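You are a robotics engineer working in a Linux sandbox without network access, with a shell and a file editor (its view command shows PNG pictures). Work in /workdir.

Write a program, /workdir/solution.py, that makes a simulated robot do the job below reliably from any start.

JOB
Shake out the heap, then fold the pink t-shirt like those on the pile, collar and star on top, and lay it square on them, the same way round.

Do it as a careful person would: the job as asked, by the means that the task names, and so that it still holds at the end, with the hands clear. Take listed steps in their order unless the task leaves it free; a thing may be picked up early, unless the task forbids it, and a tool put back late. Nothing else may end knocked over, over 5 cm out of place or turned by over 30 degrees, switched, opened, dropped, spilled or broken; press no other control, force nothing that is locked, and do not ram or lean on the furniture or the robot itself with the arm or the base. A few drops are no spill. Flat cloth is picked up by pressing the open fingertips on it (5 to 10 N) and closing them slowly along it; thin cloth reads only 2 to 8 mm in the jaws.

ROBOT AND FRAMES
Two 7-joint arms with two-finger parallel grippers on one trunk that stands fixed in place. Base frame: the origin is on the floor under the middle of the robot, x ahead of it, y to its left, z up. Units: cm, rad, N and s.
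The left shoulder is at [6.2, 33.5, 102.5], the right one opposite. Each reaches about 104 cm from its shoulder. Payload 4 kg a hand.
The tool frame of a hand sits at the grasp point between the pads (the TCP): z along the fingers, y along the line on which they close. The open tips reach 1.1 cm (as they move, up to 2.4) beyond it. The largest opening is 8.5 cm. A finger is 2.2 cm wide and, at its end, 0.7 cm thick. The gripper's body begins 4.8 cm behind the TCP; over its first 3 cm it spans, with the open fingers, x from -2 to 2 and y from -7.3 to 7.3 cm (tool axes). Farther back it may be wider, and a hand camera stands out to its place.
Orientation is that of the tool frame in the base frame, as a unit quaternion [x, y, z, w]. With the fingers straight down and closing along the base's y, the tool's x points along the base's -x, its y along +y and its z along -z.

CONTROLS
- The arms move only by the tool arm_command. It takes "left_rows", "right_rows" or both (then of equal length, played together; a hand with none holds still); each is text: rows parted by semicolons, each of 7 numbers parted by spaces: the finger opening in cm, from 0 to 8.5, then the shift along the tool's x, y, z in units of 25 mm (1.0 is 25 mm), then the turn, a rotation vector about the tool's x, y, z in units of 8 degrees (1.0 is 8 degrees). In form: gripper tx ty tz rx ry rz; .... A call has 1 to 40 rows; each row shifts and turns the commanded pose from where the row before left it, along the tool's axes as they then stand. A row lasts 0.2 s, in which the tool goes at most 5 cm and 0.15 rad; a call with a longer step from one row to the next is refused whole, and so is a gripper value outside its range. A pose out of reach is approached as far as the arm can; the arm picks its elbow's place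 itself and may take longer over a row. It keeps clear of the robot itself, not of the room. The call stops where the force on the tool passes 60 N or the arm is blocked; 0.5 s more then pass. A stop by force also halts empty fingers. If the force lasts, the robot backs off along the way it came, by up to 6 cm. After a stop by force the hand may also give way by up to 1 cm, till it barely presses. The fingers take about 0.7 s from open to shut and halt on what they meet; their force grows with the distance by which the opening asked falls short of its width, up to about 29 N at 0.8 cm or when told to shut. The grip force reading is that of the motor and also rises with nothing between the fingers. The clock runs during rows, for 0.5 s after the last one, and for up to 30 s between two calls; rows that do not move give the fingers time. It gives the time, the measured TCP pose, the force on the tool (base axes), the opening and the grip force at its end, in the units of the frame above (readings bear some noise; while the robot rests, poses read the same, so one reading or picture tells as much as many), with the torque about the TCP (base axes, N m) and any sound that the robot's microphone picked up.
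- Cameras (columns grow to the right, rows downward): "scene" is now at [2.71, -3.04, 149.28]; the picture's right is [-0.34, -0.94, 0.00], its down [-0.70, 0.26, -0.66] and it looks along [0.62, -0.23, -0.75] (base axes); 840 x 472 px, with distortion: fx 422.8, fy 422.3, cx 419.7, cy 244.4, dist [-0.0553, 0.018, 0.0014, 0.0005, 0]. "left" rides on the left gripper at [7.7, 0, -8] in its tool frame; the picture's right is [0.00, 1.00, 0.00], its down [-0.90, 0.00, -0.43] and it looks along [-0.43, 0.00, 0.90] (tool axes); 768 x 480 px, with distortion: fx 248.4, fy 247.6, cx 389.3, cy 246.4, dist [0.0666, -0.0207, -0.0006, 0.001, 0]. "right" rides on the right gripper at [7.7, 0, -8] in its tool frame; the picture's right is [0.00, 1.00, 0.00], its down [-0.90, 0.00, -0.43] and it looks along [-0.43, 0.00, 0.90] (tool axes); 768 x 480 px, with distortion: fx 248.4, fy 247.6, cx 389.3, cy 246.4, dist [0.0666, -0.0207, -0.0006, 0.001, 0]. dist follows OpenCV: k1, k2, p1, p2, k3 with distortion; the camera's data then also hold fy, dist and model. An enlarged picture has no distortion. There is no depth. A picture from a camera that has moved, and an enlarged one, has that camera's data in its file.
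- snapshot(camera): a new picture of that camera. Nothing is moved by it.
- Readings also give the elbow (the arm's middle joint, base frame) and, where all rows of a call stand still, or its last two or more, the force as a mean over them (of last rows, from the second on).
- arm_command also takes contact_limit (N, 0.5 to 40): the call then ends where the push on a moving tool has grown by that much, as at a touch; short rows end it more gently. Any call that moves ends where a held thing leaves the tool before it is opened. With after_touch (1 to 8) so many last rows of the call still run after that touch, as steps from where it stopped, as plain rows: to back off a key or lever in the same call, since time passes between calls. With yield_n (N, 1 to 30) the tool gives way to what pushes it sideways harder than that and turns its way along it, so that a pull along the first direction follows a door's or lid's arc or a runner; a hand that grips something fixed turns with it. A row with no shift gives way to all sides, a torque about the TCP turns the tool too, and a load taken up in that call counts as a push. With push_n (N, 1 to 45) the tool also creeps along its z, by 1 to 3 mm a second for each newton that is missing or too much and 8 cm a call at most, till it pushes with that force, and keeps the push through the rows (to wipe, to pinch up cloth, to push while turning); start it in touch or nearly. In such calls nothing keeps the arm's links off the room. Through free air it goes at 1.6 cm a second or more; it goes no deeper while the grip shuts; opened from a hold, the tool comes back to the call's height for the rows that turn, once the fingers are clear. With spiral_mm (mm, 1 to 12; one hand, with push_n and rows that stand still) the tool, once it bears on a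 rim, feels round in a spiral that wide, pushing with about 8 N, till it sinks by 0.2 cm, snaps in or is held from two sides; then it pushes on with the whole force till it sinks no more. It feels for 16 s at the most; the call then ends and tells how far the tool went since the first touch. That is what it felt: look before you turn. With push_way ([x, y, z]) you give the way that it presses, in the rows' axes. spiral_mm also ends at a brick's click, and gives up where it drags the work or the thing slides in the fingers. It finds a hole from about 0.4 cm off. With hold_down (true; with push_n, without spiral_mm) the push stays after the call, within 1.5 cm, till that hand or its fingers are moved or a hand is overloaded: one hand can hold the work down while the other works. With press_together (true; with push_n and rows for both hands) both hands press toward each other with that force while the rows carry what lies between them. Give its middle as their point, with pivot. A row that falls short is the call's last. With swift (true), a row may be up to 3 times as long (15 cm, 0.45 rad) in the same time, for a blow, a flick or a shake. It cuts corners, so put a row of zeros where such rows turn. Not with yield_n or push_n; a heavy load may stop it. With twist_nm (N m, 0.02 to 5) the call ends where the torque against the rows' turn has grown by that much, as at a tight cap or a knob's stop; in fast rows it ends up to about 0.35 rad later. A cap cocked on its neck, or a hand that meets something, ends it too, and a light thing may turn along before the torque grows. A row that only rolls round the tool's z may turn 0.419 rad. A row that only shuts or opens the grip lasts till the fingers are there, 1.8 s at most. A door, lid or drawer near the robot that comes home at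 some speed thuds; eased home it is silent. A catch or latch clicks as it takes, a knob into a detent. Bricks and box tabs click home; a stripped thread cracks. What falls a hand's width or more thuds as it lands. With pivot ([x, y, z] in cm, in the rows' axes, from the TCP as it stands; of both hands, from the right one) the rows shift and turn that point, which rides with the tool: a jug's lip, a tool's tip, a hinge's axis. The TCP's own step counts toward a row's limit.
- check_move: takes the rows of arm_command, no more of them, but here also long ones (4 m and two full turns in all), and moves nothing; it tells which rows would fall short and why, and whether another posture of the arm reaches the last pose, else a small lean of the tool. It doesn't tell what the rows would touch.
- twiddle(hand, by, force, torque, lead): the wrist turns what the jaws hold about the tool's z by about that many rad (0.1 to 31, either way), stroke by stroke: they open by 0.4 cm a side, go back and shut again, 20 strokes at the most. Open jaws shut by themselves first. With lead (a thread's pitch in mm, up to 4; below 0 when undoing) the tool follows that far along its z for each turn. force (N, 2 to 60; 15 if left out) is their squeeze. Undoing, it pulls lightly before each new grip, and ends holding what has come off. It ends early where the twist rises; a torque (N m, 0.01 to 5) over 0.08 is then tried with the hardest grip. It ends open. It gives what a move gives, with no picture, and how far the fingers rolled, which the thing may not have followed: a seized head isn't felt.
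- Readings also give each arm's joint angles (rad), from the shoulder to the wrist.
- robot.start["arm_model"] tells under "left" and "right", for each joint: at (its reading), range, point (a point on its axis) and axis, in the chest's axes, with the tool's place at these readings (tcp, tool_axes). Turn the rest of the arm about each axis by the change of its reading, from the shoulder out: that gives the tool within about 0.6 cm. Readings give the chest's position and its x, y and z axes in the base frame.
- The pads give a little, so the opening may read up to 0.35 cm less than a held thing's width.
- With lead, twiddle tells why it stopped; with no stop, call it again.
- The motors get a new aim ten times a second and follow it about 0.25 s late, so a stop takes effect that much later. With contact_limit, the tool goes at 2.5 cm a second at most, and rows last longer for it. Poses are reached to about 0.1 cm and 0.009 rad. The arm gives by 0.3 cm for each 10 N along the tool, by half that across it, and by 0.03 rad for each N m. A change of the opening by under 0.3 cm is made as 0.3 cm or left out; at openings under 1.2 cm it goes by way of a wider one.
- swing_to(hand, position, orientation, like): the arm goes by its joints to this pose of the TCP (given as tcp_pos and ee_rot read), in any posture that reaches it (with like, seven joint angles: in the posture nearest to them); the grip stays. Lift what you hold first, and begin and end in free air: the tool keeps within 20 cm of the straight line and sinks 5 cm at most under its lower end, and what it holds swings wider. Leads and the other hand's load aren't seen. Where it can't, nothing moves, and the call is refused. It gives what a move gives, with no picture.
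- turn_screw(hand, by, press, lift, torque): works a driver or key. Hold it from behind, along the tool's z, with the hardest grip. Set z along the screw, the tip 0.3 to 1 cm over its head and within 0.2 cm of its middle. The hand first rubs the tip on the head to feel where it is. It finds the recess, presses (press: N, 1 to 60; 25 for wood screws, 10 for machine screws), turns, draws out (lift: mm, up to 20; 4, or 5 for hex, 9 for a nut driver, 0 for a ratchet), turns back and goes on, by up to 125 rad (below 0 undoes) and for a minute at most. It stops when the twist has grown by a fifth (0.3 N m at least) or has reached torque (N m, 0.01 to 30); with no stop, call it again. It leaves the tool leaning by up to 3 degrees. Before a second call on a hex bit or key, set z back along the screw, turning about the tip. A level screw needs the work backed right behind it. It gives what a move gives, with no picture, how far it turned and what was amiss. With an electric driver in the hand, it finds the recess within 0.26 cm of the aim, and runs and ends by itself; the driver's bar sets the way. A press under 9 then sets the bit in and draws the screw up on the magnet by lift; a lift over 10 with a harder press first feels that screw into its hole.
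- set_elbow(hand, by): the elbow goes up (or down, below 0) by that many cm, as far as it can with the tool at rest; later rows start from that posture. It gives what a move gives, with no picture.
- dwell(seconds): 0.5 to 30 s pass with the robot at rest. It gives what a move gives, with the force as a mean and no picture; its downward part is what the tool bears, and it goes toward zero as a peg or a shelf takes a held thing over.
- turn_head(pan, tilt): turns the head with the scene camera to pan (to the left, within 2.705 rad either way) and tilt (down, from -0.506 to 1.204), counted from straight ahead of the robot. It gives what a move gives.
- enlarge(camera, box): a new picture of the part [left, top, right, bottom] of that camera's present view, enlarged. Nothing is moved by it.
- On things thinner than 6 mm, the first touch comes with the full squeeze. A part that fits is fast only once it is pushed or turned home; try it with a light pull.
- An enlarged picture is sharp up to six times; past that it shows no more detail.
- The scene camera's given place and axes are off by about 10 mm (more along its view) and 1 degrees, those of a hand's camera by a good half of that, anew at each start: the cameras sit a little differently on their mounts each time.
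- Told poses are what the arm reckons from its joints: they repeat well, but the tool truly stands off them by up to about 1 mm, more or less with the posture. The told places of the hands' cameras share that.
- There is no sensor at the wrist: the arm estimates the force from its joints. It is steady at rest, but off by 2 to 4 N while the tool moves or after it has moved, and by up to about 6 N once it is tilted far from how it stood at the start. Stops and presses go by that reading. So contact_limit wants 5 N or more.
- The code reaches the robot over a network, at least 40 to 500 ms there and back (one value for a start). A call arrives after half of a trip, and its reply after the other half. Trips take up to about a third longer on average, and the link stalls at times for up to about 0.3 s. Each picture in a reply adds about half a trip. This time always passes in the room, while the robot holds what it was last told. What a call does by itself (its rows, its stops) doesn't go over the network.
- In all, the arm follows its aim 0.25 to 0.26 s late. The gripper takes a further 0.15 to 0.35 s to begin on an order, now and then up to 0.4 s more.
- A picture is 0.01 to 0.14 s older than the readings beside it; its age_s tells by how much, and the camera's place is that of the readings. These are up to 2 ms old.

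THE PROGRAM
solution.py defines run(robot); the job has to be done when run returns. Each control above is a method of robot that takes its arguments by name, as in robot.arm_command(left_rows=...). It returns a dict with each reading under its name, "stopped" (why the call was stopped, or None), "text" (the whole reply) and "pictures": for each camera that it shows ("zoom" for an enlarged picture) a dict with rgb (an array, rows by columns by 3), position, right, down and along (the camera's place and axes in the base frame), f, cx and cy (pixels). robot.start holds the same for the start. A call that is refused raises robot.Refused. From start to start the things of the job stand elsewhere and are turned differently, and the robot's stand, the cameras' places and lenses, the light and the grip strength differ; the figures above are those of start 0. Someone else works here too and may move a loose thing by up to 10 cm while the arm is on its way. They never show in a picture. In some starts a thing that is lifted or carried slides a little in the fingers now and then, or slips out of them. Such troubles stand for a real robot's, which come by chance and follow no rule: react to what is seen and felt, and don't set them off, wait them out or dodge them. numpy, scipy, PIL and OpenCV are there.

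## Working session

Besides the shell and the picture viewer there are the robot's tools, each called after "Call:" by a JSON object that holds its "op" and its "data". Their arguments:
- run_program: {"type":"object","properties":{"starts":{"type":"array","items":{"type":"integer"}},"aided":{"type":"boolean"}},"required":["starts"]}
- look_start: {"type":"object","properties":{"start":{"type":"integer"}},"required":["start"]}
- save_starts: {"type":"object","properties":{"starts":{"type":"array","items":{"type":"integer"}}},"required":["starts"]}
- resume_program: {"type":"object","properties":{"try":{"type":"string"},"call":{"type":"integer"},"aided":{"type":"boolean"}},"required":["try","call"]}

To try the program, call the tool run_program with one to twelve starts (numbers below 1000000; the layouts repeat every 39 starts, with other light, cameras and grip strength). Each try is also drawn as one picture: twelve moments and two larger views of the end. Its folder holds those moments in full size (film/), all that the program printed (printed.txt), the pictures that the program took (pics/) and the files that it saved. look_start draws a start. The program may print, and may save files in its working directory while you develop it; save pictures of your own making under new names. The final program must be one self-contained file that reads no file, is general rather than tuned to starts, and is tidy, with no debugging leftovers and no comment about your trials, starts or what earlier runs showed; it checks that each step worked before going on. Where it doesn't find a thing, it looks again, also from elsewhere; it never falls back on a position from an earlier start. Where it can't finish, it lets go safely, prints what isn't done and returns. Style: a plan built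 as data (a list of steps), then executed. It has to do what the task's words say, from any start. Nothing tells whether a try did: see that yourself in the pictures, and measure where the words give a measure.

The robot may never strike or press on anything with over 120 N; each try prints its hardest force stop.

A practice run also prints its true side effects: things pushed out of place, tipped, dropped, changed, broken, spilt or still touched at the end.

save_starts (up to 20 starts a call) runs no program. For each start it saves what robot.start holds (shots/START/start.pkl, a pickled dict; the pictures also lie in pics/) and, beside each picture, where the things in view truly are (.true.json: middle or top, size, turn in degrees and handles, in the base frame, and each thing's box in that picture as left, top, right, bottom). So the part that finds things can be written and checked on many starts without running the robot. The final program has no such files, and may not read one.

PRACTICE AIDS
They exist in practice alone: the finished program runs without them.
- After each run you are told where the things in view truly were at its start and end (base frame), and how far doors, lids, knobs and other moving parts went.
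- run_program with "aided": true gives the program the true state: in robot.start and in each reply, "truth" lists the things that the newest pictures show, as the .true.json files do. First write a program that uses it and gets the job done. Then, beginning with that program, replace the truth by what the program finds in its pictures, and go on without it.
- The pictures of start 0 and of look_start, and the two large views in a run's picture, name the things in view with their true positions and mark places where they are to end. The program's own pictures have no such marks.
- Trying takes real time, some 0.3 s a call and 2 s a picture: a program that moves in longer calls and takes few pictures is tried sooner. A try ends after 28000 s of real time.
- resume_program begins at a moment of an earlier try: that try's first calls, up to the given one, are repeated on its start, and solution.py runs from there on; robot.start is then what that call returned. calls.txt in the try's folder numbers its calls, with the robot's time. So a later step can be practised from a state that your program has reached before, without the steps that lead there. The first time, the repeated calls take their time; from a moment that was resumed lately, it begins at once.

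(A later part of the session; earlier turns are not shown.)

Call:
{"op": "run_program", "data": {"starts": [0,1,2,3,4,5,6,7,8,9,10,11], "aided": true}}

```text
start 0: the program ran to its end; ended at 179 s after 85 calls; force stops 0; side effects: wj tee is still touched; picture: runs/005_start0/film.png
truly, at the start (base frame, cm): pink t-shirt middle [61.0, -26.8, 79.7], its own corners (two of the hem, then the upper outer ends) [[60.2, -27.4, 77.1], [66.0, -26.6, 77.1], [70.0, -26.2, 77.2], [51.9, -27.9, 77.1]], the middle of its top edge [70.5, -31.9, 77.3], 24% lying open; dust extractor switch middle [73.1, -54.0, 79.9], turned to -18.0 degrees (shut -18.0, open 18.0); green towel middle [66.1, -65.9, 79.7], its own corners [[68.4, -59.2, 77.3], [55.0, -66.3, 77.3], [56.1, -64.7, 81.3], [81.4, -66.7, 80.5]], 23% lying open
truly, at the end (base frame, cm): pink t-shirt middle [66.1, -7.6, 77.6], its own corners (two of the hem, then the upper outer ends) [[88.5, -16.9, 78.8], [89.3, 0.7, 79.2], [53.7, -2.0, 78.9], [54.0, -22.0, 79.2]], the middle of its top edge [47.8, -5.6, 73.2], 68% lying open; shine block middle [98.2, -20.5, 78.3], turned -86.0 degrees; dull acrylic swatch middle [99.2, -12.5, 77.7], turned -90.0 degrees; painted swatch middle [99.2, -3.5, 77.7], turned -90.0 degrees; remover dispenser middle [99.2, 14.5, 81.7], turned -90.0 degrees; dust filter middle [82.2, -40.5, 79.8], turned -90.0 degrees; worn gel swatch middle [84.2, -40.5, 84.7], turned -90.0 degrees; dust extractor drawer middle [81.1, -40.5, 78.9], slid to -0.0 (shut 0.0, open 16.0); dust extractor middle [84.2, -43.5, 80.7], turned -90.0 degrees; dust extractor switch middle [73.1, -54.0, 79.9], turned to -18.0 degrees (shut -18.0, open 18.0); dust extractor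 plug middle [104.0, -53.5, 87.5], turned -90.0 degrees; folded pink t-shirt middle [65.6, 36.5, 80.1], turned -87.0 degrees; folded pink t-shirt middle [65.5, 36.9, 78.0], turned -90.0 degrees; make-up mirror middle [88.2, 40.5, 99.5], turned -90.0 degrees
truly, parts that move: dust extractor switch turns from -18 (shut) to 18 (open) degrees: -18 at the start, -18 to -18 on the way, -18 at the end; dust extractor drawer slides from 0 (shut) to 160 (open) mm: -0 at the start, -0 to -0 on the way, -0 at the end; make-up mirror switch turns from -18 (shut) to 18 (open) degrees: -18 at the start, -18 to -18 on the way, -18 at the end; nail cupboard right door turns from 0 (shut) to 100 (open) degrees: 0 at the start, 0 to 0 on the way, 0 at the end
not flat

start 1: the program ran to its end; ended at 155 s after 78 calls; force stops 0; side effects: wj tee is still touched; picture: runs/005_start1/film.png
truly, at the start (base frame, cm): pink t-shirt middle [61.3, -27.5, 79.7], its own corners (two of the hem, then the upper outer ends) [[60.8, -28.5, 77.1], [65.7, -25.2, 77.1], [69.1, -23.1, 77.2], [53.6, -32.5, 77.1]], the middle of its top edge [72.0, -28.0, 77.3], 24% lying open; green towel middle [66.1, -66.0, 79.7], its own corners [[68.4, -59.3, 77.3], [55.0, -66.3, 77.3], [56.0, -64.8, 81.3], [81.4, -66.7, 80.5]], 23% lying open; dust extractor switch middle [73.1, -54.0, 79.9], turned to -18.0 degrees (shut -18.0, open 18.0)
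truly, at the end (base frame, cm): pink t-shirt middle [67.1, -6.9, 77.4], its own corners (two of the hem, then the upper outer ends) [[89.3, -20.3, 77.7], [89.8, 4.0, 77.2], [54.2, 10.1, 77.4], [52.2, -23.2, 77.1]], the middle of its top edge [48.0, -5.6, 74.8], 86% lying open; shine block middle [98.2, -20.5, 78.3], turned -86.0 degrees; dull acrylic swatch middle [99.2, -12.5, 77.7], turned -90.0 degrees; painted swatch middle [99.2, -3.5, 77.7], turned -90.0 degrees; remover dispenser middle [99.2, 14.5, 81.7], turned -90.0 degrees; dust filter middle [82.2, -40.5, 79.8], turned -90.0 degrees; worn gel swatch middle [84.2, -40.5, 84.7], turned -90.0 degrees; dust extractor drawer middle [81.1, -40.5, 78.9], slid to -0.0 (shut 0.0, open 16.0); dust extractor middle [84.2, -43.5, 80.7], turned -90.0 degrees; folded pink t-shirt middle [66.4, 32.1, 80.1], turned -94.0 degrees; folded pink t-shirt middle [66.2, 32.0, 78.0], turned -97.0 degrees; dust extractor switch middle [73.1, -54.0, 79.9], turned to -18.0 degrees (shut -18.0, open 18.0); dust extractor plug middle [104.0, -53.5, 87.5], turned -90.0 degrees; make-up mirror middle [88.2, 40.5, 99.5], turned -90.0 degrees
truly, parts that move: dust extractor switch turns from -18 (shut) to 18 (open) degrees: -18 at the start, -18 to -18 on the way, -18 at the end; dust extractor drawer slides from 0 (shut) to 160 (open) mm: -0 at the start, -0 to -0 on the way, -0 at the end; make-up mirror switch turns from -18 (shut) to 18 (open) degrees: -18 at the start, -18 to -18 on the way, -18 at the end; nail cupboard right door turns from 0 (shut) to 100 (open) degrees: 0 at the start, 0 to 0 on the way, 0 at the end
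not flat

start 2: the program ran to its end; ended at 179 s after 72 calls; force stops 0; side effects: wj tee is still touched; picture: runs/005_start2/film.png
truly, at the start (base frame, cm): pink t-shirt middle [63.6, -27.9, 79.7], its own corners (two of the hem, then the upper outer ends) [[64.6, -28.4, 77.1], [61.5, -23.4, 77.1], [59.6, -19.9, 77.2], [68.2, -35.8, 77.1]], the middle of its top edge [64.6, -17.2, 77.3], 24% lying open; dust extractor switch middle [73.1, -54.0, 79.9], turned to -18.0 degrees (shut -18.0, open 18.0); green towel middle [66.1, -65.9, 79.7], its own corners [[68.4, -59.2, 77.3], [55.0, -66.3, 77.3], [56.1, -64.7, 81.3], [81.4, -66.7, 80.5]], 23% lying open
truly, at the end (base frame, cm): pink t-shirt middle [67.2, -7.8, 77.5], its own corners (two of the hem, then the upper outer ends) [[88.9, -17.8, 77.6], [88.5, 3.6, 77.1], [54.1, 8.9, 77.6], [52.9, -24.9, 77.4]], the middle of its top edge [47.9, -6.9, 74.5], 82% lying open; shine block middle [98.2, -20.5, 78.3], turned -86.0 degrees; dull acrylic swatch middle [99.2, -12.5, 77.7], turned -90.0 degrees; painted swatch middle [99.2, -3.5, 77.7], turned -90.0 degrees; remover dispenser middle [99.2, 14.5, 81.7], turned -90.0 degrees; dust filter middle [82.2, -40.5, 79.8], turned -90.0 degrees; worn gel swatch middle [84.2, -40.5, 84.7], turned -90.0 degrees; dust extractor drawer middle [81.1, -40.5, 78.9], slid to -0.0 (shut 0.0, open 16.0); dust extractor middle [84.2, -43.5, 80.7], turned -90.0 degrees; folded pink t-shirt middle [67.8, 27.5, 80.1], turned -85.0 degrees; folded pink t-shirt middle [67.9, 28.1, 78.0], turned -87.0 degrees; dust extractor switch middle [73.1, -54.0, 79.9], turned to -18.0 degrees (shut -18.0, open 18.0); make-up mirror middle [88.2, 40.5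, 99.5], turned -90.0 degrees
truly, parts that move: dust extractor switch turns from -18 (shut) to 18 (open) degrees: -18 at the start, -18 to -18 on the way, -18 at the end; dust extractor drawer slides from 0 (shut) to 160 (open) mm: -0 at the start, -0 to -0 on the way, -0 at the end; make-up mirror switch turns from -18 (shut) to 18 (open) degrees: -18 at the start, -18 to -18 on the way, -18 at the end; nail cupboard right door turns from 0 (shut) to 100 (open) degrees: 0 at the start, 0 to 0 on the way, 0 at the end
not flat

start 3: the program ran to its end; ended at 168 s after 84 calls; force stops 0; side effects: wj tee is still touched; picture: runs/005_start3/film.png
truly, at the start (base frame, cm): pink t-shirt middle [63.3, -28.1, 79.7], its own corners (two of the hem, then the upper outer ends) [[64.1, -28.8, 77.1], [62.2, -23.3, 77.1], [61.1, -19.4, 77.2], [66.0, -36.9, 77.1]], the middle of its top edge [66.6, -17.9, 77.3], 24% lying open; dust extractor switch middle [73.1, -54.0, 79.9], turned to -18.0 degrees (shut -18.0, open 18.0); green towel middle [66.1, -66.0, 79.7], its own corners [[68.4, -59.3, 77.3], [55.0, -66.3, 77.3], [56.0, -64.8, 81.3], [81.4, -66.7, 80.5]], 23% lying open
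truly, at the end (base frame, cm): pink t-shirt middle [60.2, -12.5, 78.2], its own corners (two of the hem, then the upper outer ends) [[55.5, 6.5, 77.6], [52.6, 10.0, 79.0], [73.1, -17.2, 77.6], [71.1, -25.2, 77.3]], the middle of its top edge [51.8, -30.5, 78.4], 36% lying open; folded pink t-shirt middle [65.1, 29.8, 80.1], turned -89.0 degrees; folded pink t-shirt middle [64.9, 30.1, 78.0], turned -92.0 degrees; make-up mirror switch middle [84.3, 31.5, 81.1], turned to -18.0 degrees (shut -18.0, open 18.0); nail cupboard right door middle [53.5, 11.0, 41.1], turned to 0.0 degrees (shut 0.0, open 100.0); dust extractor switch middle [73.1, -54.0, 79.9], turned to -18.0 degrees (shut -18.0, open 18.0); worn gel swatch middle [84.2, -40.5, 84.7], turned -90.0 degrees; green towel middle [66.1, -66.0, 79.7], its own corners [[68.4, -59.3, 77.3], [55.0, -66.3, 77.3], [56.0, -64.8, 81.3], [81.4, -66.7, 80.5]], 23% lying open; dust extractor drawer middle [81.1, -40.5, 78.9], slid to -0.0 (shut 0.0, open 16.0); dust filter middle [82.2, -40.5, 79.8], turned -90.0 degrees
truly, parts that move: dust extractor switch turns from -18 (shut) to 18 (open) degrees: -18 at the start, -18 to -18 on the way, -18 at the end; dust extractor drawer slides from 0 (shut) to 160 (open) mm: -0 at the start, -0 to -0 on the way, -0 at the end; make-up mirror switch turns from -18 (shut) to 18 (open) degrees: -18 at the start, -18 to -18 on the way, -18 at the end; nail cupboard right door turns from 0 (shut) to 100 (open) degrees: 0 at the start, 0 to 0 on the way, 0 at the end
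not flat

start 4: the program ran to its end; ended at 151 s after 64 calls; force stops 0; side effects: wj tee is still touched; picture: runs/005_start4/film.png
truly, at the start (base frame, cm): pink t-shirt middle [61.0, -26.7, 79.7], its own corners (two of the hem, then the upper outer ends) [[60.1, -27.2, 77.1], [65.9, -27.0, 77.1], [69.9, -27.0, 77.2], [51.8, -26.7, 77.1]], the middle of its top edge [69.8, -32.7, 77.3], 24% lying open; folded pink t-shirt middle [68.2, 32.4, 80.1], turned -86.0 degrees
truly, at the end (base frame, cm): pink t-shirt middle [67.6, -6.6, 77.5], its own corners (two of the hem, then the upper outer ends) [[88.2, -18.6, 78.8], [88.6, 2.7, 78.2], [54.8, 8.8, 77.4], [53.5, -24.9, 78.0]], the middle of its top edge [48.1, -5.4, 74.7], 80% lying open; shine block middle [98.2, -20.5, 78.3], turned -86.0 degrees; painted swatch middle [99.2, -3.5, 77.7], turned -90.0 degrees; dull acrylic swatch middle [99.2, -12.5, 77.7], turned -90.0 degrees; remover dispenser middle [99.2, 14.5, 81.7], turned -90.0 degrees; dust filter middle [82.2, -40.5, 79.8], turned -90.0 degrees; worn gel swatch middle [84.2, -40.5, 84.7], turned -90.0 degrees; dust extractor drawer middle [81.1, -40.5, 78.9], slid to -0.0 (shut 0.0, open 16.0); dust extractor middle [84.2, -43.5, 80.7], turned -90.0 degrees; folded pink t-shirt middle [68.2, 32.4, 80.1], turned -86.0 degrees; folded pink t-shirt middle [68.2, 33.0, 78.0], turned -88.0 degrees; dust extractor switch middle [73.1, -54.0, 79.9], turned to -18.0 degrees (shut -18.0, open 18.0); dust extractor plug middle [104.0, -53.5, 87.5], turned -90.0 degrees; make-up mirror middle [88.2, 40.5, 99.5], turned -90.0 degrees
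truly, parts that move: dust extractor switch turns from -18 (shut) to 18 (open) degrees: -18 at the start, -18 to -18 on the way, -18 at the end; dust extractor drawer slides from 0 (shut) to 160 (open) mm: -0 at the start, -0 to -0 on the way, -0 at the end; make-up mirror switch turns from -18 (shut) to 18 (open) degrees: -18 at the start, -18 to -18 on the way, -18 at the end; nail cupboard right door turns from 0 (shut) to 100 (open) degrees: 0 at the start, 0 to 0 on the way, 0 at the end
not flat

start 5: the program ran to its end; ended at 176 s after 85 calls; force stops 0; side effects: wj tee is still touched; picture: runs/005_start5/film.png
truly, at the start (base frame, cm): pink t-shirt middle [61.9, -27.3, 79.8], its own corners (two of the hem, then the upper outer ends) [[57.7, -32.3, 77.2], [66.9, -33.2, 77.2], [70.6, -31.5, 77.1], [52.6, -28.0, 77.1]], the middle of its top edge [67.9, -19.0, 77.2], 21% lying open; green towel middle [66.1, -66.0, 79.7], its own corners [[68.4, -59.3, 77.3], [55.0, -66.3, 77.3], [56.0, -64.8, 81.3], [81.4, -66.7, 80.4]], 23% lying open; dust extractor switch middle [73.1, -54.0, 79.9], turned to -18.0 degrees (shut -18.0, open 18.0)
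truly, at the end (base frame, cm): pink t-shirt middle [66.4, -6.6, 77.8], its own corners (two of the hem, then the upper outer ends) [[88.8, 0.5, 78.7], [89.2, -17.0, 77.2], [54.2, -21.7, 77.4], [52.4, 0.2, 77.2]], the middle of its top edge [48.4, -2.7, 78.7], 67% lying open; shine block middle [98.2, -20.5, 78.3], turned -86.0 degrees; painted swatch middle [99.2, -3.5, 77.7], turned -90.0 degrees; dull acrylic swatch middle [99.2, -12.5, 77.7], turned -90.0 degrees; remover dispenser middle [99.2, 14.5, 81.7], turned -90.0 degrees; dust filter middle [82.2, -40.5, 79.8], turned -90.0 degrees; worn gel swatch middle [84.2, -40.5, 84.7], turned -90.0 degrees; dust extractor drawer middle [81.1, -40.5, 78.9], slid to -0.0 (shut 0.0, open 16.0); dust extractor middle [84.2, -43.5, 80.7], turned -90.0 degrees; dust extractor switch middle [73.1, -54.0, 79.9], turned to -18.0 degrees (shut -18.0, open 18.0); dust extractor plug middle [104.0, -53.5, 87.5], turned -90.0 degrees; folded pink t-shirt middle [67.6, 38.8, 80.1], turned -90.0 degrees; make-up mirror middle [88.2, 40.5, 99.5], turned -90.0 degrees; folded pink t-shirt middle [67.5, 39.1, 78.0], turned -92.0 degrees
truly, parts that move: dust extractor switch turns from -18 (shut) to 18 (open) degrees: -18 at the start, -18 to -18 on the way, -18 at the end; dust extractor drawer slides from 0 (shut) to 160 (open) mm: -0 at the start, -0 to -0 on the way, -0 at the end; make-up mirror switch turns from -18 (shut) to 18 (open) degrees: -18 at the start, -18 to -18 on the way, -18 at the end; nail cupboard right door turns from 0 (shut) to 100 (open) degrees: 0 at the start, 0 to 0 on the way, 0 at the end
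not flat

start 6: the program ran to its end; ended at 164 s after 78 calls; force stops 0; side effects: wj tee is still touched; picture: runs/005_start6/film.png
truly, at the start (base frame, cm): pink t-shirt middle [61.6, -26.2, 79.8], its own corners (two of the hem, then the upper outer ends) [[55.1, -25.4, 77.2], [59.3, -33.6, 77.2], [62.7, -35.8, 77.1], [56.0, -18.8, 77.1]], the middle of its top edge [71.8, -26.8, 77.2], 20% lying open; folded pink t-shirt middle [66.4, 24.9, 80.1], turned -89.0 degrees
truly, at the end (base frame, cm): pink t-shirt middle [67.5, -8.0, 77.5], its own corners (two of the hem, then the upper outer ends) [[89.2, -18.0, 77.6], [89.4, 1.8, 77.9], [52.6, 6.8, 77.6], [54.0, -19.8, 77.1]], the middle of its top edge [48.0, -8.7, 75.3], 79% lying open; shine block middle [98.2, -20.5, 78.3], turned -86.0 degrees; dull acrylic swatch middle [99.2, -12.5, 77.7], turned -90.0 degrees; painted swatch middle [99.2, -3.5, 77.7], turned -90.0 degrees; remover dispenser middle [99.2, 14.5, 81.7], turned -90.0 degrees; dust filter middle [82.2, -40.5, 79.8], turned -90.0 degrees; worn gel swatch middle [84.2, -40.5, 84.7], turned -90.0 degrees; dust extractor drawer middle [81.1, -40.5, 78.9], slid to -0.0 (shut 0.0, open 16.0); dust extractor middle [84.2, -43.5, 80.7], turned -90.0 degrees; folded pink t-shirt middle [66.4, 24.9, 80.1], turned -89.0 degrees; folded pink t-shirt middle [66.2, 25.2, 78.0], turned -92.0 degrees; dust extractor switch middle [73.1, -54.0, 79.9], turned to -18.0 degrees (shut -18.0, open 18.0); dust extractor plug middle [104.0, -53.5, 87.5], turned -90.0 degrees; make-up mirror middle [88.2, 40.5, 99.5], turned -90.0 degrees
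truly, parts that move: dust extractor switch turns from -18 (shut) to 18 (open) degrees: -18 at the start, -18 to -18 on the way, -18 at the end; dust extractor drawer slides from 0 (shut) to 160 (open) mm: -0 at the start, -0 to -0 on the way, -0 at the end; make-up mirror switch turns from -18 (shut) to 18 (open) degrees: -18 at the start, -18 to -18 on the way, -18 at the end; nail cupboard right door turns from 0 (shut) to 100 (open) degrees: 0 at the start, 0 to 0 on the way, 0 at the end; nail drill switch slides from 0 (shut) to 12 (open) mm: -0 at the start, -0 to -0 on the way, -0 at the end
not flat

start 7: the program ran to its end; ended at 152 s after 78 calls; force stops 0; side effects: wj tee is still touched; picture: runs/005_start7/film.png
truly, at the start (base frame, cm): pink t-shirt middle [62.4, -25.5, 79.8], its own corners (two of the hem, then the upper outer ends) [[60.1, -19.3, 77.2], [54.9, -26.8, 77.2], [54.5, -30.9, 77.1], [66.4, -17.0, 77.1]], the middle of its top edge [66.7, -34.7, 77.2], 20% lying open; green towel middle [66.1, -65.9, 79.7], its own corners [[68.4, -59.2, 77.3], [55.0, -66.3, 77.3], [56.1, -64.7, 81.3], [81.4, -66.7, 80.4]], 23% lying open; dust extractor switch middle [73.1, -54.0, 79.9], turned to -18.0 degrees (shut -18.0, open 18.0); folded pink t-shirt middle [66.5, 29.8, 80.1], turned -89.0 degrees; folded pink t-shirt middle [66.3, 30.1, 78.0], turned -91.0 degrees; worn gel swatch middle [84.2, -40.5, 84.7], turned -90.0 degrees; dust extractor drawer middle [81.1, -40.5, 78.9], slid to -0.0 (shut 0.0, open 16.0); dust filter middle [82.2, -40.5, 79.8], turned -90.0 degrees
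truly, at the end (base frame, cm): pink t-shirt middle [66.4, -8.0, 77.4], its own corners (two of the hem, then the upper outer ends) [[88.8, 3.4, 77.5], [89.1, -19.3, 77.9], [52.6, -24.0, 77.3], [52.5, 5.4, 77.7]], the middle of its top edge [47.6, -8.1, 75.7], 83% lying open; shine block middle [98.2, -20.5, 78.3], turned -86.0 degrees; dull acrylic swatch middle [99.2, -12.5, 77.7], turned -90.0 degrees; painted swatch middle [99.2, -3.5, 77.7], turned -90.0 degrees; remover dispenser middle [99.2, 14.5, 81.7], turned -90.0 degrees; dust filter middle [82.2, -40.5, 79.8], turned -90.0 degrees; worn gel swatch middle [84.2, -40.5, 84.7], turned -90.0 degrees; dust extractor drawer middle [81.1, -40.5, 78.9], slid to -0.0 (shut 0.0, open 16.0); dust extractor middle [84.2, -43.5, 80.7], turned -90.0 degrees; folded pink t-shirt middle [66.5, 29.8, 80.1], turned -89.0 degrees; folded pink t-shirt middle [66.3, 30.1, 78.0], turned -91.0 degrees; dust extractor switch middle [73.1, -54.0, 79.9], turned to -18.0 degrees (shut -18.0, open 18.0); dust extractor plug middle [104.0, -53.5, 87.5], turned -90.0 degrees; make-up mirror middle [88.2, 40.5, 99.5], turned -90.0 degrees
truly, parts that move: dust extractor switch turns from -18 (shut) to 18 (open) degrees: -18 at the start, -18 to -18 on the way, -18 at the end; dust extractor drawer slides from 0 (shut) to 160 (open) mm: -0 at the start, -0 to -0 on the way, -0 at the end; make-up mirror switch turns from -18 (shut) to 18 (open) degrees: -18 at the start, -18 to -18 on the way, -18 at the end; nail cupboard right door turns from 0 (shut) to 100 (open) degrees: 0 at the start, 0 to 0 on the way, 0 at the end
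not flat

start 8: the program ran to its end; ended at 160 s after 78 calls; force stops 0; side effects: wj tee is still touched; picture: runs/005_start8/film.png
truly, at the start (base frame, cm): pink t-shirt middle [62.9, -28.2, 79.7], its own corners (two of the hem, then the upper outer ends) [[63.5, -29.1, 77.1], [63.0, -23.2, 77.1], [62.8, -19.2, 77.2], [63.5, -37.3, 77.1]], the middle of its top edge [68.5, -19.0, 77.3], 24% lying open; green towel middle [66.1, -65.9, 79.7], its own corners [[68.4, -59.2, 77.3], [55.0, -66.3, 77.3], [56.1, -64.7, 81.3], [81.4, -66.7, 80.5]], 23% lying open; dust extractor switch middle [73.1, -54.0, 79.9], turned to -18.0 degrees (shut -18.0, open 18.0); blank swatch middle [60.2, -88.5, 77.7], turned -90.0 degrees
truly, at the end (base frame, cm): pink t-shirt middle [66.5, -9.0, 77.4], its own corners (two of the hem, then the upper outer ends) [[89.0, -18.7, 77.8], [89.4, 2.6, 78.6], [52.0, 5.3, 77.4], [52.0, -22.8, 77.4]], the middle of its top edge [47.8, -9.4, 74.3], 81% lying open; shine block middle [98.2, -20.5, 78.3], turned -86.0 degrees; dull acrylic swatch middle [99.2, -12.5, 77.7], turned -90.0 degrees; painted swatch middle [99.2, -3.5, 77.7], turned -90.0 degrees; remover dispenser middle [99.2, 14.5, 81.7], turned -90.0 degrees; dust filter middle [82.2, -40.5, 79.8], turned -90.0 degrees; worn gel swatch middle [84.2, -40.5, 84.7], turned -90.0 degrees; dust extractor drawer middle [81.1, -40.5, 78.9], slid to -0.0 (shut 0.0, open 16.0); dust extractor middle [84.2, -43.5, 80.7], turned -90.0 degrees; dust extractor switch middle [73.1, -54.0, 79.9], turned to -18.0 degrees (shut -18.0, open 18.0); folded pink t-shirt middle [66.7, 35.6, 80.1], turned -91.0 degrees; dust extractor plug middle [104.0, -53.5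, 87.5], turned -90.0 degrees; folded pink t-shirt middle [66.5, 35.7, 78.0], turned -94.0 degrees; make-up mirror middle [88.2, 40.5, 99.5], turned -90.0 degrees
truly, parts that move: dust extractor switch turns from -18 (shut) to 18 (open) degrees: -18 at the start, -18 to -18 on the way, -18 at the end; dust extractor drawer slides from 0 (shut) to 160 (open) mm: -0 at the start, -0 to -0 on the way, -0 at the end; make-up mirror switch turns from -18 (shut) to 18 (open) degrees: -18 at the start, -18 to -18 on the way, -18 at the end; nail cupboard right door turns from 0 (shut) to 100 (open) degrees: 0 at the start, 0 to 0 on the way, 0 at the end
not flat

start 9: the program ran to its end; ended at 150 s after 78 calls; force stops 0; side effects: wj tee is still touched; picture: runs/005_start9/film.png
truly, at the start (base frame, cm): pink t-shirt middle [62.0, -25.7, 79.8], its own corners (two of the hem, then the upper outer ends) [[57.3, -21.1, 77.2], [55.7, -30.1, 77.2], [57.1, -34.0, 77.1], [62.0, -16.3, 77.1]], the middle of its top edge [69.8, -32.2, 77.2], 20% lying open; dust extractor switch middle [73.1, -54.0, 79.9], turned to -18.0 degrees (shut -18.0, open 18.0); green towel middle [66.1, -65.9, 79.7], its own corners [[68.4, -59.2, 77.3], [55.0, -66.3, 77.3], [56.1, -64.7, 81.3], [81.4, -66.7, 80.4]], 23% lying open; folded pink t-shirt middle [67.7, 35.7, 80.1], turned -90.0 degrees; worn gel swatch middle [84.2, -40.5, 84.7], turned -90.0 degrees
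truly, at the end (base frame, cm): pink t-shirt middle [66.5, -7.3, 77.4], its own corners (two of the hem, then the upper outer ends) [[89.5, 4.4, 77.1], [89.5, -20.9, 78.0], [52.9, -24.0, 77.2], [52.1, 6.8, 77.4]], the middle of its top edge [47.9, -6.7, 76.0], 87% lying open; shine block middle [98.2, -20.5, 78.3], turned -86.0 degrees; dull acrylic swatch middle [99.2, -12.5, 77.7], turned -90.0 degrees; painted swatch middle [99.2, -3.5, 77.7], turned -90.0 degrees; remover dispenser middle [99.2, 14.5, 81.7], turned -90.0 degrees; dust filter middle [82.2, -40.5, 79.8], turned -90.0 degrees; worn gel swatch middle [84.2, -40.5, 84.7], turned -90.0 degrees; dust extractor drawer middle [81.1, -40.5, 78.9], slid to -0.0 (shut 0.0, open 16.0); dust extractor middle [84.2, -43.5, 80.7], turned -90.0 degrees; dust extractor switch middle [73.1, -54.0, 79.9], turned to -18.0 degrees (shut -18.0, open 18.0); folded pink t-shirt middle [67.7, 35.7, 80.1], turned -90.0 degrees; dust extractor plug middle [104.0, -53.5, 87.5], turned -90.0 degrees; folded pink t-shirt middle [67.5, 35.9, 78.0], turned -93.0 degrees; make-up mirror middle [88.2, 40.5, 99.5], turned -90.0 degrees
truly, parts that move: dust extractor switch turns from -18 (shut) to 18 (open) degrees: -18 at the start, -18 to -18 on the way, -18 at the end; dust extractor drawer slides from 0 (shut) to 160 (open) mm: -0 at the start, -0 to -0 on the way, -0 at the end; make-up mirror switch turns from -18 (shut) to 18 (open) degrees: -18 at the start, -18 to -18 on the way, -18 at the end; nail cupboard right door turns from 0 (shut) to 100 (open) degrees: 0 at the start, 0 to 0 on the way, 0 at the end
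not flat

start 10: the program ran to its end; ended at 152 s after 72 calls; force stops 0; side effects: wj tee is still touched; picture: runs/005_start10/film.png
truly, at the start (base frame, cm): pink t-shirt middle [63.0, -24.8, 79.7], its own corners (two of the hem, then the upper outer ends) [[62.7, -23.8, 77.1], [61.4, -29.5, 77.1], [60.4, -33.4, 77.2], [65.2, -15.9, 77.1]], the middle of its top edge [54.9, -31.9, 77.3], 24% lying open; dust extractor switch middle [73.1, -54.0, 79.9], turned to -18.0 degrees (shut -18.0, open 18.0); green towel middle [66.1, -65.9, 79.7], its own corners [[68.4, -59.2, 77.3], [55.0, -66.3, 77.3], [56.1, -64.7, 81.3], [81.4, -66.7, 80.5]], 23% lying open; folded pink t-shirt middle [66.9, 37.9, 80.1], turned -87.0 degrees
truly, at the end (base frame, cm): pink t-shirt middle [67.6, -9.2, 77.5], its own corners (two of the hem, then the upper outer ends) [[88.5, 2.3, 77.4], [89.5, -18.9, 77.2], [53.2, -22.0, 77.3], [52.3, 5.4, 77.5]], the middle of its top edge [48.5, -10.4, 76.0], 79% lying open; shine block middle [98.2, -20.5, 78.3], turned -86.0 degrees; painted swatch middle [99.2, -3.5, 77.7], turned -90.0 degrees; dull acrylic swatch middle [99.2, -12.5, 77.7], turned -90.0 degrees; remover dispenser middle [99.2, 14.5, 81.7], turned -90.0 degrees; dust filter middle [82.2, -40.5, 79.8], turned -90.0 degrees; worn gel swatch middle [84.2, -40.5, 84.7], turned -90.0 degrees; dust extractor drawer middle [81.1, -40.5, 78.9], slid to -0.0 (shut 0.0, open 16.0); dust extractor middle [84.2, -43.5, 80.7], turned -90.0 degrees; make-up mirror cord middle [99.5, 35.7, 78.8]; dust extractor switch middle [73.1, -54.0, 79.9], turned to -18.0 degrees (shut -18.0, open 18.0); dust extractor plug middle [104.0, -53.5, 87.5],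 turned -90.0 degrees; folded pink t-shirt middle [66.9, 37.9, 80.1], turned -87.0 degrees; folded pink t-shirt middle [66.8, 38.3, 78.0], turned -90.0 degrees; make-up mirror middle [88.2, 40.5, 99.5], turned -90.0 degrees
truly, parts that move: dust extractor switch turns from -18 (shut) to 18 (open) degrees: -18 at the start, -18 to -18 on the way, -18 at the end; dust extractor drawer slides from 0 (shut) to 160 (open) mm: -0 at the start, -0 to -0 on the way, -0 at the end; make-up mirror switch turns from -18 (shut) to 18 (open) degrees: -18 at the start, -18 to -18 on the way, -18 at the end; nail cupboard right door turns from 0 (shut) to 100 (open) degrees: 0 at the start, 0 to 0 on the way, 0 at the end
not flat

start 11: the program ran to its end; ended at 168 s after 86 calls; force stops 0; side effects: wj tee is still touched; picture: runs/005_start11/film.png
truly, at the start (base frame, cm): pink t-shirt middle [62.9, -24.8, 79.7], its own corners (two of the hem, then the upper outer ends) [[62.6, -23.8, 77.1], [61.5, -29.6, 77.1], [60.7, -33.5, 77.2], [64.7, -15.8, 77.1]], the middle of its top edge [55.2, -32.2, 77.3], 24% lying open; folded pink t-shirt middle [66.9, 27.2, 80.1], turned -92.0 degrees; folded pink t-shirt middle [66.7, 27.3, 78.0], turned -95.0 degrees
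truly, at the end (base frame, cm): pink t-shirt middle [77.1, -12.4, 78.5], its own corners (two of the hem, then the upper outer ends) [[90.0, -1.9, 78.3], [89.3, -14.5, 79.3], [57.9, -24.0, 77.3], [76.2, -12.5, 77.1]], the middle of its top edge [79.3, -15.6, 77.9], 34% lying open; painted swatch middle [99.2, -3.5, 77.7], turned -90.0 degrees; shine block middle [98.2, -20.5, 78.3], turned -86.0 degrees; dull acrylic swatch middle [99.2, -12.5, 77.7], turned -90.0 degrees; remover dispenser middle [99.2, 14.5, 81.7], turned -90.0 degrees; dust filter middle [82.2, -40.5, 79.8], turned -90.0 degrees; worn gel swatch middle [84.2, -40.5, 84.7], turned -90.0 degrees; dust extractor drawer middle [81.1, -40.5, 78.9], slid to -0.0 (shut 0.0, open 16.0); dust extractor middle [84.2, -43.5, 80.7], turned -90.0 degrees; make-up mirror switch middle [84.2, 31.5, 81.1], turned to -18.0 degrees (shut -18.0, open 18.0); folded pink t-shirt middle [66.9, 27.2, 80.1], turned -92.0 degrees; folded pink t-shirt middle [66.7, 27.3, 78.0], turned -95.0 degrees; dust extractor switch middle [73.1, -54.0, 79.9], turned to -18.0 degrees (shut -18.0, open 18.0); dust extractor plug middle [104.0, -53.5, 87.5], turned -90.0 degrees; make-up mirror middle [88.2, 40.5, 99.5], turned -90.0 degrees
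truly, parts that move: dust extractor switch turns from -18 (shut) to 18 (open) degrees: -18 at the start, -18 to -18 on the way, -18 at the end; dust extractor drawer slides from 0 (shut) to 160 (open) mm: -0 at the start, -0 to -0 on the way, -0 at the end; make-up mirror switch turns from -18 (shut) to 18 (open) degrees: -18 at the start, -18 to -18 on the way, -18 at the end; nail cupboard right door turns from 0 (shut) to 100 (open) degrees: 0 at the start, 0 to 0 on the way, 0 at the end
not flat
```

```bash
cd /workdir && for s in 0 1 2 3 4 5 6 7 8 9 10 11; do echo "== $s"; grep -E "^(variant|STATE|PAIR|RESET|span|hang|strip|refused|   SHORT)" runs/005_start$s/log.txt | cut -c1-170 | sed 's/np.True_/T/g;s/np.False_/F/g' | tr '\n' '|' ; echo; done
```

```text
== 0
variant W 4 push True edge True deep 0.1|hang 29.60000000000042|strip tip [59.75  5.25] length 22.1|hang 41.60000000000059|strip tip [ 68.5  -22.25] length 36.3|span 37.01|hang 18.800000000000267|STATE open 0.47 area 699.5 free [T, T, T, T] hem 6.9 sleeves 6.2 len 39.1|RESET [53.5   9.75]|hang 40.00000000000057|strip tip [ 62.5 -25.5] length 37.5|span 39.160000000000004|hang 16.80000000000024|STATE open 0.48 area 717.9375 free [T, T, T, T] hem 18.5 sleeves 14.9 len 40.5|PAIR (0, 1)|span 22.37|hang 43.200000000000614|STATE open 0.73 area 1102.8125 free [T, T, F, T] hem 21.0 sleeves 26.7 len 41.5|PAIR (0, 1)|span 18.770000000000003|hang 41.200000000000585|
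== 1
variant W 3 push False edge False deep 0.1|hang 32.000000000000455|strip tip [62.5  -0.25] length 18.8|hang 55.60000000000079|strip tip [ 57.5  -21.75] length 42.1|span 46.68|hang 28.400000000000404|STATE open 0.71 area 1069.1875 free [F, T, T, T] hem 23.4 sleeves 48.1 len 31.7|PAIR (2, 3)|span 43.1|hang 38.400000000000546|STATE open 0.67 area 1009.8125 free [T, T, T, T] hem 30.5 sleeves 43.6 len 17.0|PAIR (0, 1)|span 27.55|hang 46.000000000000654|STATE open 0.89 area 1356.5 free [T, T, T, T] hem 28.4 sleeves 32.8 len 41.2|PAIR (0, 1)|span 24.490000000000002|hang 44.80000000000064|
== 2
variant W 4 push False edge True deep -0.05|hang 28.400000000000404|strip tip [69.    7.25] length 23.4|   SHORT left 9.2 [ 63.2  -7.6 129.5] [0.888, 0.531, 0.45, 0.883, -0.157, 1.105, -0.112] |hang 55.60000000000079|STATE open 0.24 area 361.3125 free [T, T, T, F] hem 12.0 sleeves 10.2 len 23.4|RESET [51.25  3.5 ]|hang 43.200000000000614|strip tip [ 73.5  -23.25] length 39.9|span 42.220000000000006|hang 20.000000000000284|STATE open 0.52 area 769.25 free [T, T, T, T] hem 27.9 sleeves 28.6 len 32.8|PAIR (0, 1)|span 24.430000000000003|hang 37.20000000000053|STATE open 0.81 area 1228.3125 free [T, T, T, T] hem 25.2 sleeves 31.8 len 41.0|PAIR (0, 1)|span 21.73|hang 40.00000000000057|
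== 3
variant W 5 push True edge False deep 0.1|hang 29.60000000000042|strip tip [68.5  5. ] length 22.3|hang 34.40000000000049|strip tip [ 72.25 -20.  ] length 28.0|span 27.57|hang 16.80000000000024|   SHORT right 1.0 [ 53.8 -24.2  79.9] [0.091, 0.665, -0.12, 1.787, 0.126, 0.593, -0.023] |   SHORT right 1.1 [ 52. -40. 112.] [-0.421, 0.176, -0.169, 1.517, -0.168, 1.19, 0.644] |STATE open 0.24 area 356.625 free [T, T, T, T] hem 5.3 sleeves 4.7 len 22.5|RESET [55.25  4.25]|   SHORT left 0.8 [ 63.2  -7.6 129.5] [0.543, 0.513, -0.401, 0.717, 0.501, 1.213, -0.38] |hang 40.80000000000058|strip tip [ 65.75 -24.  ] length 36.9|span 40.190000000000005|hang 11.600000000000165|STATE open 0.36 area 506.8125 free [T, T, T, T] hem 5.7 sleeves 8.8 len 41.4|RESET [53.5  10.75]|hang 48.80000000000069|strip tip [56.   -7.25] length 28.1|span 36.9|hang 12.00000000000017|STATE open 0.36 area 528.25 free [T, T, T, T] hem 5.5 sleeves 8.2 len 38.8|RESET [53.  9.]|
== 4
variant W 4 push False edge True deep 0.1|hang 29.60000000000042|strip tip [56.5  -2.25] length 15.8|hang 45.20000000000064|strip tip [ 69.5 -19. ] length 36.8|span 38.57|hang 22.000000000000313|STATE open 0.56 area 847.8125 free [T, F, T, T] hem 11.3 sleeves 26.0 len 34.4|PAIR (2, 3)|   SHORT left 1.5 [ 64.    7.  117.6] [0.62, 0.511, 0.318, 0.876, -0.133, 1.344, -0.099] |   SHORT right 1.7 [ 64.  -23.  117.6] [0.447, 0.384, 0.48, 1.1, -0.3, 1.292, 0.278] |span 25.06|hang 38.80000000000055|STATE open 0.62 area 934.375 free [T, T, T, F] hem 29.4 sleeves 25.5 len 30.8|PAIR (0, 1)|span 22.44|hang 42.0000000000006|
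== 5
variant W 3 push False edge False deep -0.05|hang 41.60000000000059|strip tip [56.5 -1. ] length 28.4|hang 44.40000000000063|strip tip [ 74.   -20.75] length 38.7|   SHORT left 0.9 [ 64.    8.3 112.6] [0.845, 0.531, 0.761, 1.087, -0.396, 1.222, 0.086] |   SHORT right 1.3 [ 64.  -30.3 112.6] [-0.358, 0.422, -0.611, 1.239, 0.223, 1.134, 0.031] |span 46.59|hang 36.00000000000051|STATE open 0.39 area 541.25 free [T, T, T, F] hem 12.9 sleeves 10.4 len 36.7|RESET [51.75 15.25]|hang 38.400000000000546|strip tip [ 69.25 -26.75] length 37.7|span 41.080000000000005|hang 22.800000000000324|STATE open 0.54 area 808.3125 free [T, T, T, T] hem 17.0 sleeves 19.7 len 37.9|PAIR (0, 1)|span 20.330000000000002|hang 45.20000000000064|STATE open 0.7 area 1091.1875 free [T, T, T, F] hem 19.2 sleeves 21.0 len 40.7|PAIR (0, 1)|span 18.76|hang 46.40000000000066|
== 6
variant W 4 push True edge True deep 0.1|hang 41.200000000000585|strip tip [72.75  1.25] length 31.0|   SHORT left 0.8 [ 63.2  -7.6 129.5] [0.866, 0.504, 0.419, 0.709, -0.106, 1.189, -0.14] |hang 40.00000000000057|strip tip [ 70.75 -26.5 ] length 39.3|span 38.830000000000005|hang 23.600000000000335|STATE open 0.59 area 912.25 free [T, T, T, F] hem 16.1 sleeves 12.8 len 41.6|PAIR (0, 1)|   SHORT left 1.2 [ 66.7 -30.8  79.8] [0.775, 1.312, -0.021, 0.536, -0.155, 0.682, 0.288] |   SHORT left 35.3 [ 63.8  -0.8 121.6] [0.778, 1.009, 0.058, 0.635, -0.105, 0.911, 0.103] |   SHORT right 34.2 [ 63.8 -15.2 121.6] [-0.38, 0.564, -0.642, 1.609, 0.347, 1.063, 1.164] |span 16.68|hang 36.80000000000052|STATE open 0.55 area 845.25 free [T, T, T, T] hem 17.9 sleeves 27.5 len 37.3|PAIR (0, 1)|   SHORT left 1.1 [86.7 -1.8 79.9] [0.503, 1.326, 0.236, 0.497, -0.091, 0.721, -0.25] |   SHORT left 0.9 [ 63.8  -0.6 121.6] [0.686, 0.569, 0.232, 0.686, 0.003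, 1.401, -0.264] |span 23.78|hang 40.400000000000574|STATE open 0.85 area 1324.6875 free [T, T, T, T] hem 25.3 sleeves 31.9 len 41.4|PAIR (0, 1)|   SHORT left 0.9 [ 63.8   2.1 121.6] [0.628, 0.538, 0.201, 0.73, 0.003, 1.389, -0.225] |span 21.400000000000002|hang 42.4000000000006|
== 7
variant W 5 push False edge False deep 0.1|hang 29.60000000000042|strip tip [65.25 11.5 ] length 28.2|hang 41.200000000000585|strip tip [ 64.75 -23.5 ] length 36.7|span 42.47|hang 27.200000000000387|STATE open 0.61 area 938.6875 free [F, T, T, T] hem 18.7 sleeves 40.7 len 34.3|PAIR (2, 3)|   SHORT left 0.9 [52.9  8.5 79. ] [0.71, 0.813, 0.393, 1.545, -0.391, 0.836, -1.035] |   SHORT left 1.1 [ 64.    9.  117.6] [0.351, 0.489, -0.168, 0.925, 0.185, 1.328, -0.223] |span 36.82|hang 36.00000000000051|STATE open 0.64 area 966.1875 free [T, T, T, T] hem 29.6 sleeves 40.1 len 16.6|PAIR (0, 1)|span 25.16|hang 45.20000000000064|STATE open 0.92 area 1412.4375 free [T, T, F, T] hem 29.4 sleeves 36.5 len 41.3|PAIR (0, 1)|span 24.67|hang 45.20000000000064|
== 8
variant W 4 push False edge True deep -0.05|hang 28.400000000000404|strip tip [67.25  4.75] length 20.6|hang 54.00000000000077|strip tip [ 71.75 -18.75] length 39.7|span 47.24|hang 18.800000000000267|STATE open 0.43 area 648.9375 free [T, T, F, T] hem 25.3 sleeves 19.4 len 27.2|PAIR (0, 1)|span 22.94|hang 38.80000000000055|STATE open 0.87 area 1374.875 free [T, T, T, T] hem 26.8 sleeves 35.8 len 42.7|PAIR (0, 1)|span 25.580000000000002|hang 39.20000000000056|STATE open 0.84 area 1319.0625 free [T, T, T, T] hem 26.1 sleeves 32.1 len 41.5|PAIR (0, 1)|span 23.21|hang 40.00000000000057|
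== 9
variant W 3 push True edge False deep 0.1|hang 33.20000000000047|strip tip [56.5  8.5] length 29.4|hang 47.20000000000067|strip tip [ 63.25 -24.5 ] length 43.7|span 48.97|hang 24.00000000000034|STATE open 0.64 area 894.0625 free [F, F, T, T] hem 17.7 sleeves 48.1 len 28.1|PAIR (2, 3)|span 43.190000000000005|hang 36.40000000000052|STATE open 0.73 area 1017.8125 free [T, T, T, T] hem 30.8 sleeves 43.3 len 20.6|PAIR (0, 1)|   SHORT left 0.9 [ 63.8   2.1 121.6] [0.665, 0.531, 0.26, 0.756, -0.026, 1.374, -0.22] |span 27.31|hang 43.60000000000062|STATE open 0.88 area 1258.0 free [T, T, T, T] hem 28.5 sleeves 31.3 len 41.4|PAIR (0, 1)|   SHORT left 0.9 [ 63.8   2.1 121.6] [0.667, 0.522, 0.239, 0.771, 0.0, 1.361, -0.23] |span 26.490000000000002|hang 43.60000000000062|
== 10
variant W 4 push False edge True deep 0.1|hang 22.800000000000324|strip tip [60.25  8.25] length 18.3|   SHORT left 5.1 [ 63.2  -7.6 129.5] [0.892, 0.449, 0.496, 0.679, -0.157, 1.204, -0.126] |hang 55.60000000000079|   SHORT left 21.8 [ 57.  -4. 117.] [0.7, 0.681, 0.469, 0.03, -0.286, 1.618, -0.175] |STATE open 0.21 area 253.0 free [F, F, F, T] hem 10.3 sleeves 18.9 len 5.5|RESET [59.    5.75]|hang 38.400000000000546|strip tip [ 64. -24.] length 34.4|span 36.51|hang 23.20000000000033|STATE open 0.67 area 926.1875 free [T, T, T, F] hem 28.0 sleeves 37.4 len 17.2|PAIR (0, 1)|span 24.54|hang 42.80000000000061|STATE open 0.86 area 1227.0625 free [T, T, T, T] hem 24.7 sleeves 36.1 len 40.9|PAIR (0, 1)|span 22.330000000000002|hang 42.80000000000061|
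== 11
variant W 5 push False edge False deep -0.05|hang 18.000000000000256|strip tip [74.25  5.75] length 18.6|   SHORT left 7.2 [73.1  4.6 79.3] [0.714, 1.258, 1.122, 0.506, -0.81, 1.503, -1.026] |   SHORT left 6.5 [73.   4.5 79.8] [0.716, 1.26, 1.122, 0.511, -0.81, 1.499, -1.025] |   SHORT right 1.3 [63.3 -8.9 93. ] [0.302, 0.792, -0.202, 1.105, 0.159, 1.169, -0.058] |   SHORT left 43.0 [ 63.2  -7.6 129.5] [0.696, 1.23, 1.119, 0.454, -0.794, 1.555, -1.04] |   SHORT right 46.1 [ 50. -48. 112.] [0.302, 0.792, -0.202, 1.105, 0.159, 1.169, -0.058] |hang 55.60000000000079|   SHORT left 27.5 [ 57.  -4. 117.] [0.534, 1.223, 1.14, 0.035, -0.867, 1.81, -1.19] |STATE open 0.25 area 372.5 free [T, T, F, T] hem 5.6 sleeves 18.2 len 21.7|RESET [74.5  6. ]|hang 51.20000000000073|strip tip [ 55.  -13.5] length 34.4|span 42.339999999999996|hang 20.40000000000029|STATE open 0.54 area 788.5625 free [T, T, T, T] hem 23.5 sleeves 46.7 len 19.7|PAIR (0, 1)|   SHORT left 1.1 [ 63.8   2.1 121.6] [0.993, 0.609, 1.07, 0.827, -0.576, 1.412, 0.037] |span 20.37|hang 22.800000000000324|STATE open 0.41 area 610.25 free [T, T, T, F] hem 18.4 sleeves 28.1 len 14.0|PAIR (0, 1)|   SHORT right 0.9 [ 63.8 -16.6 121.6] [0.164, 0.36, -0.192, 1.03, 0.106, 1.253, -0.082] |span 17.450000000000003|hang 20.800000000000296|STATE open 0.37 area 560.125 free [T, T, T, F] hem 16.3 sleeves 23.3 len 13.4|PAIR (0, 1)|span 14.45|hang 21.600000000000307|
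```

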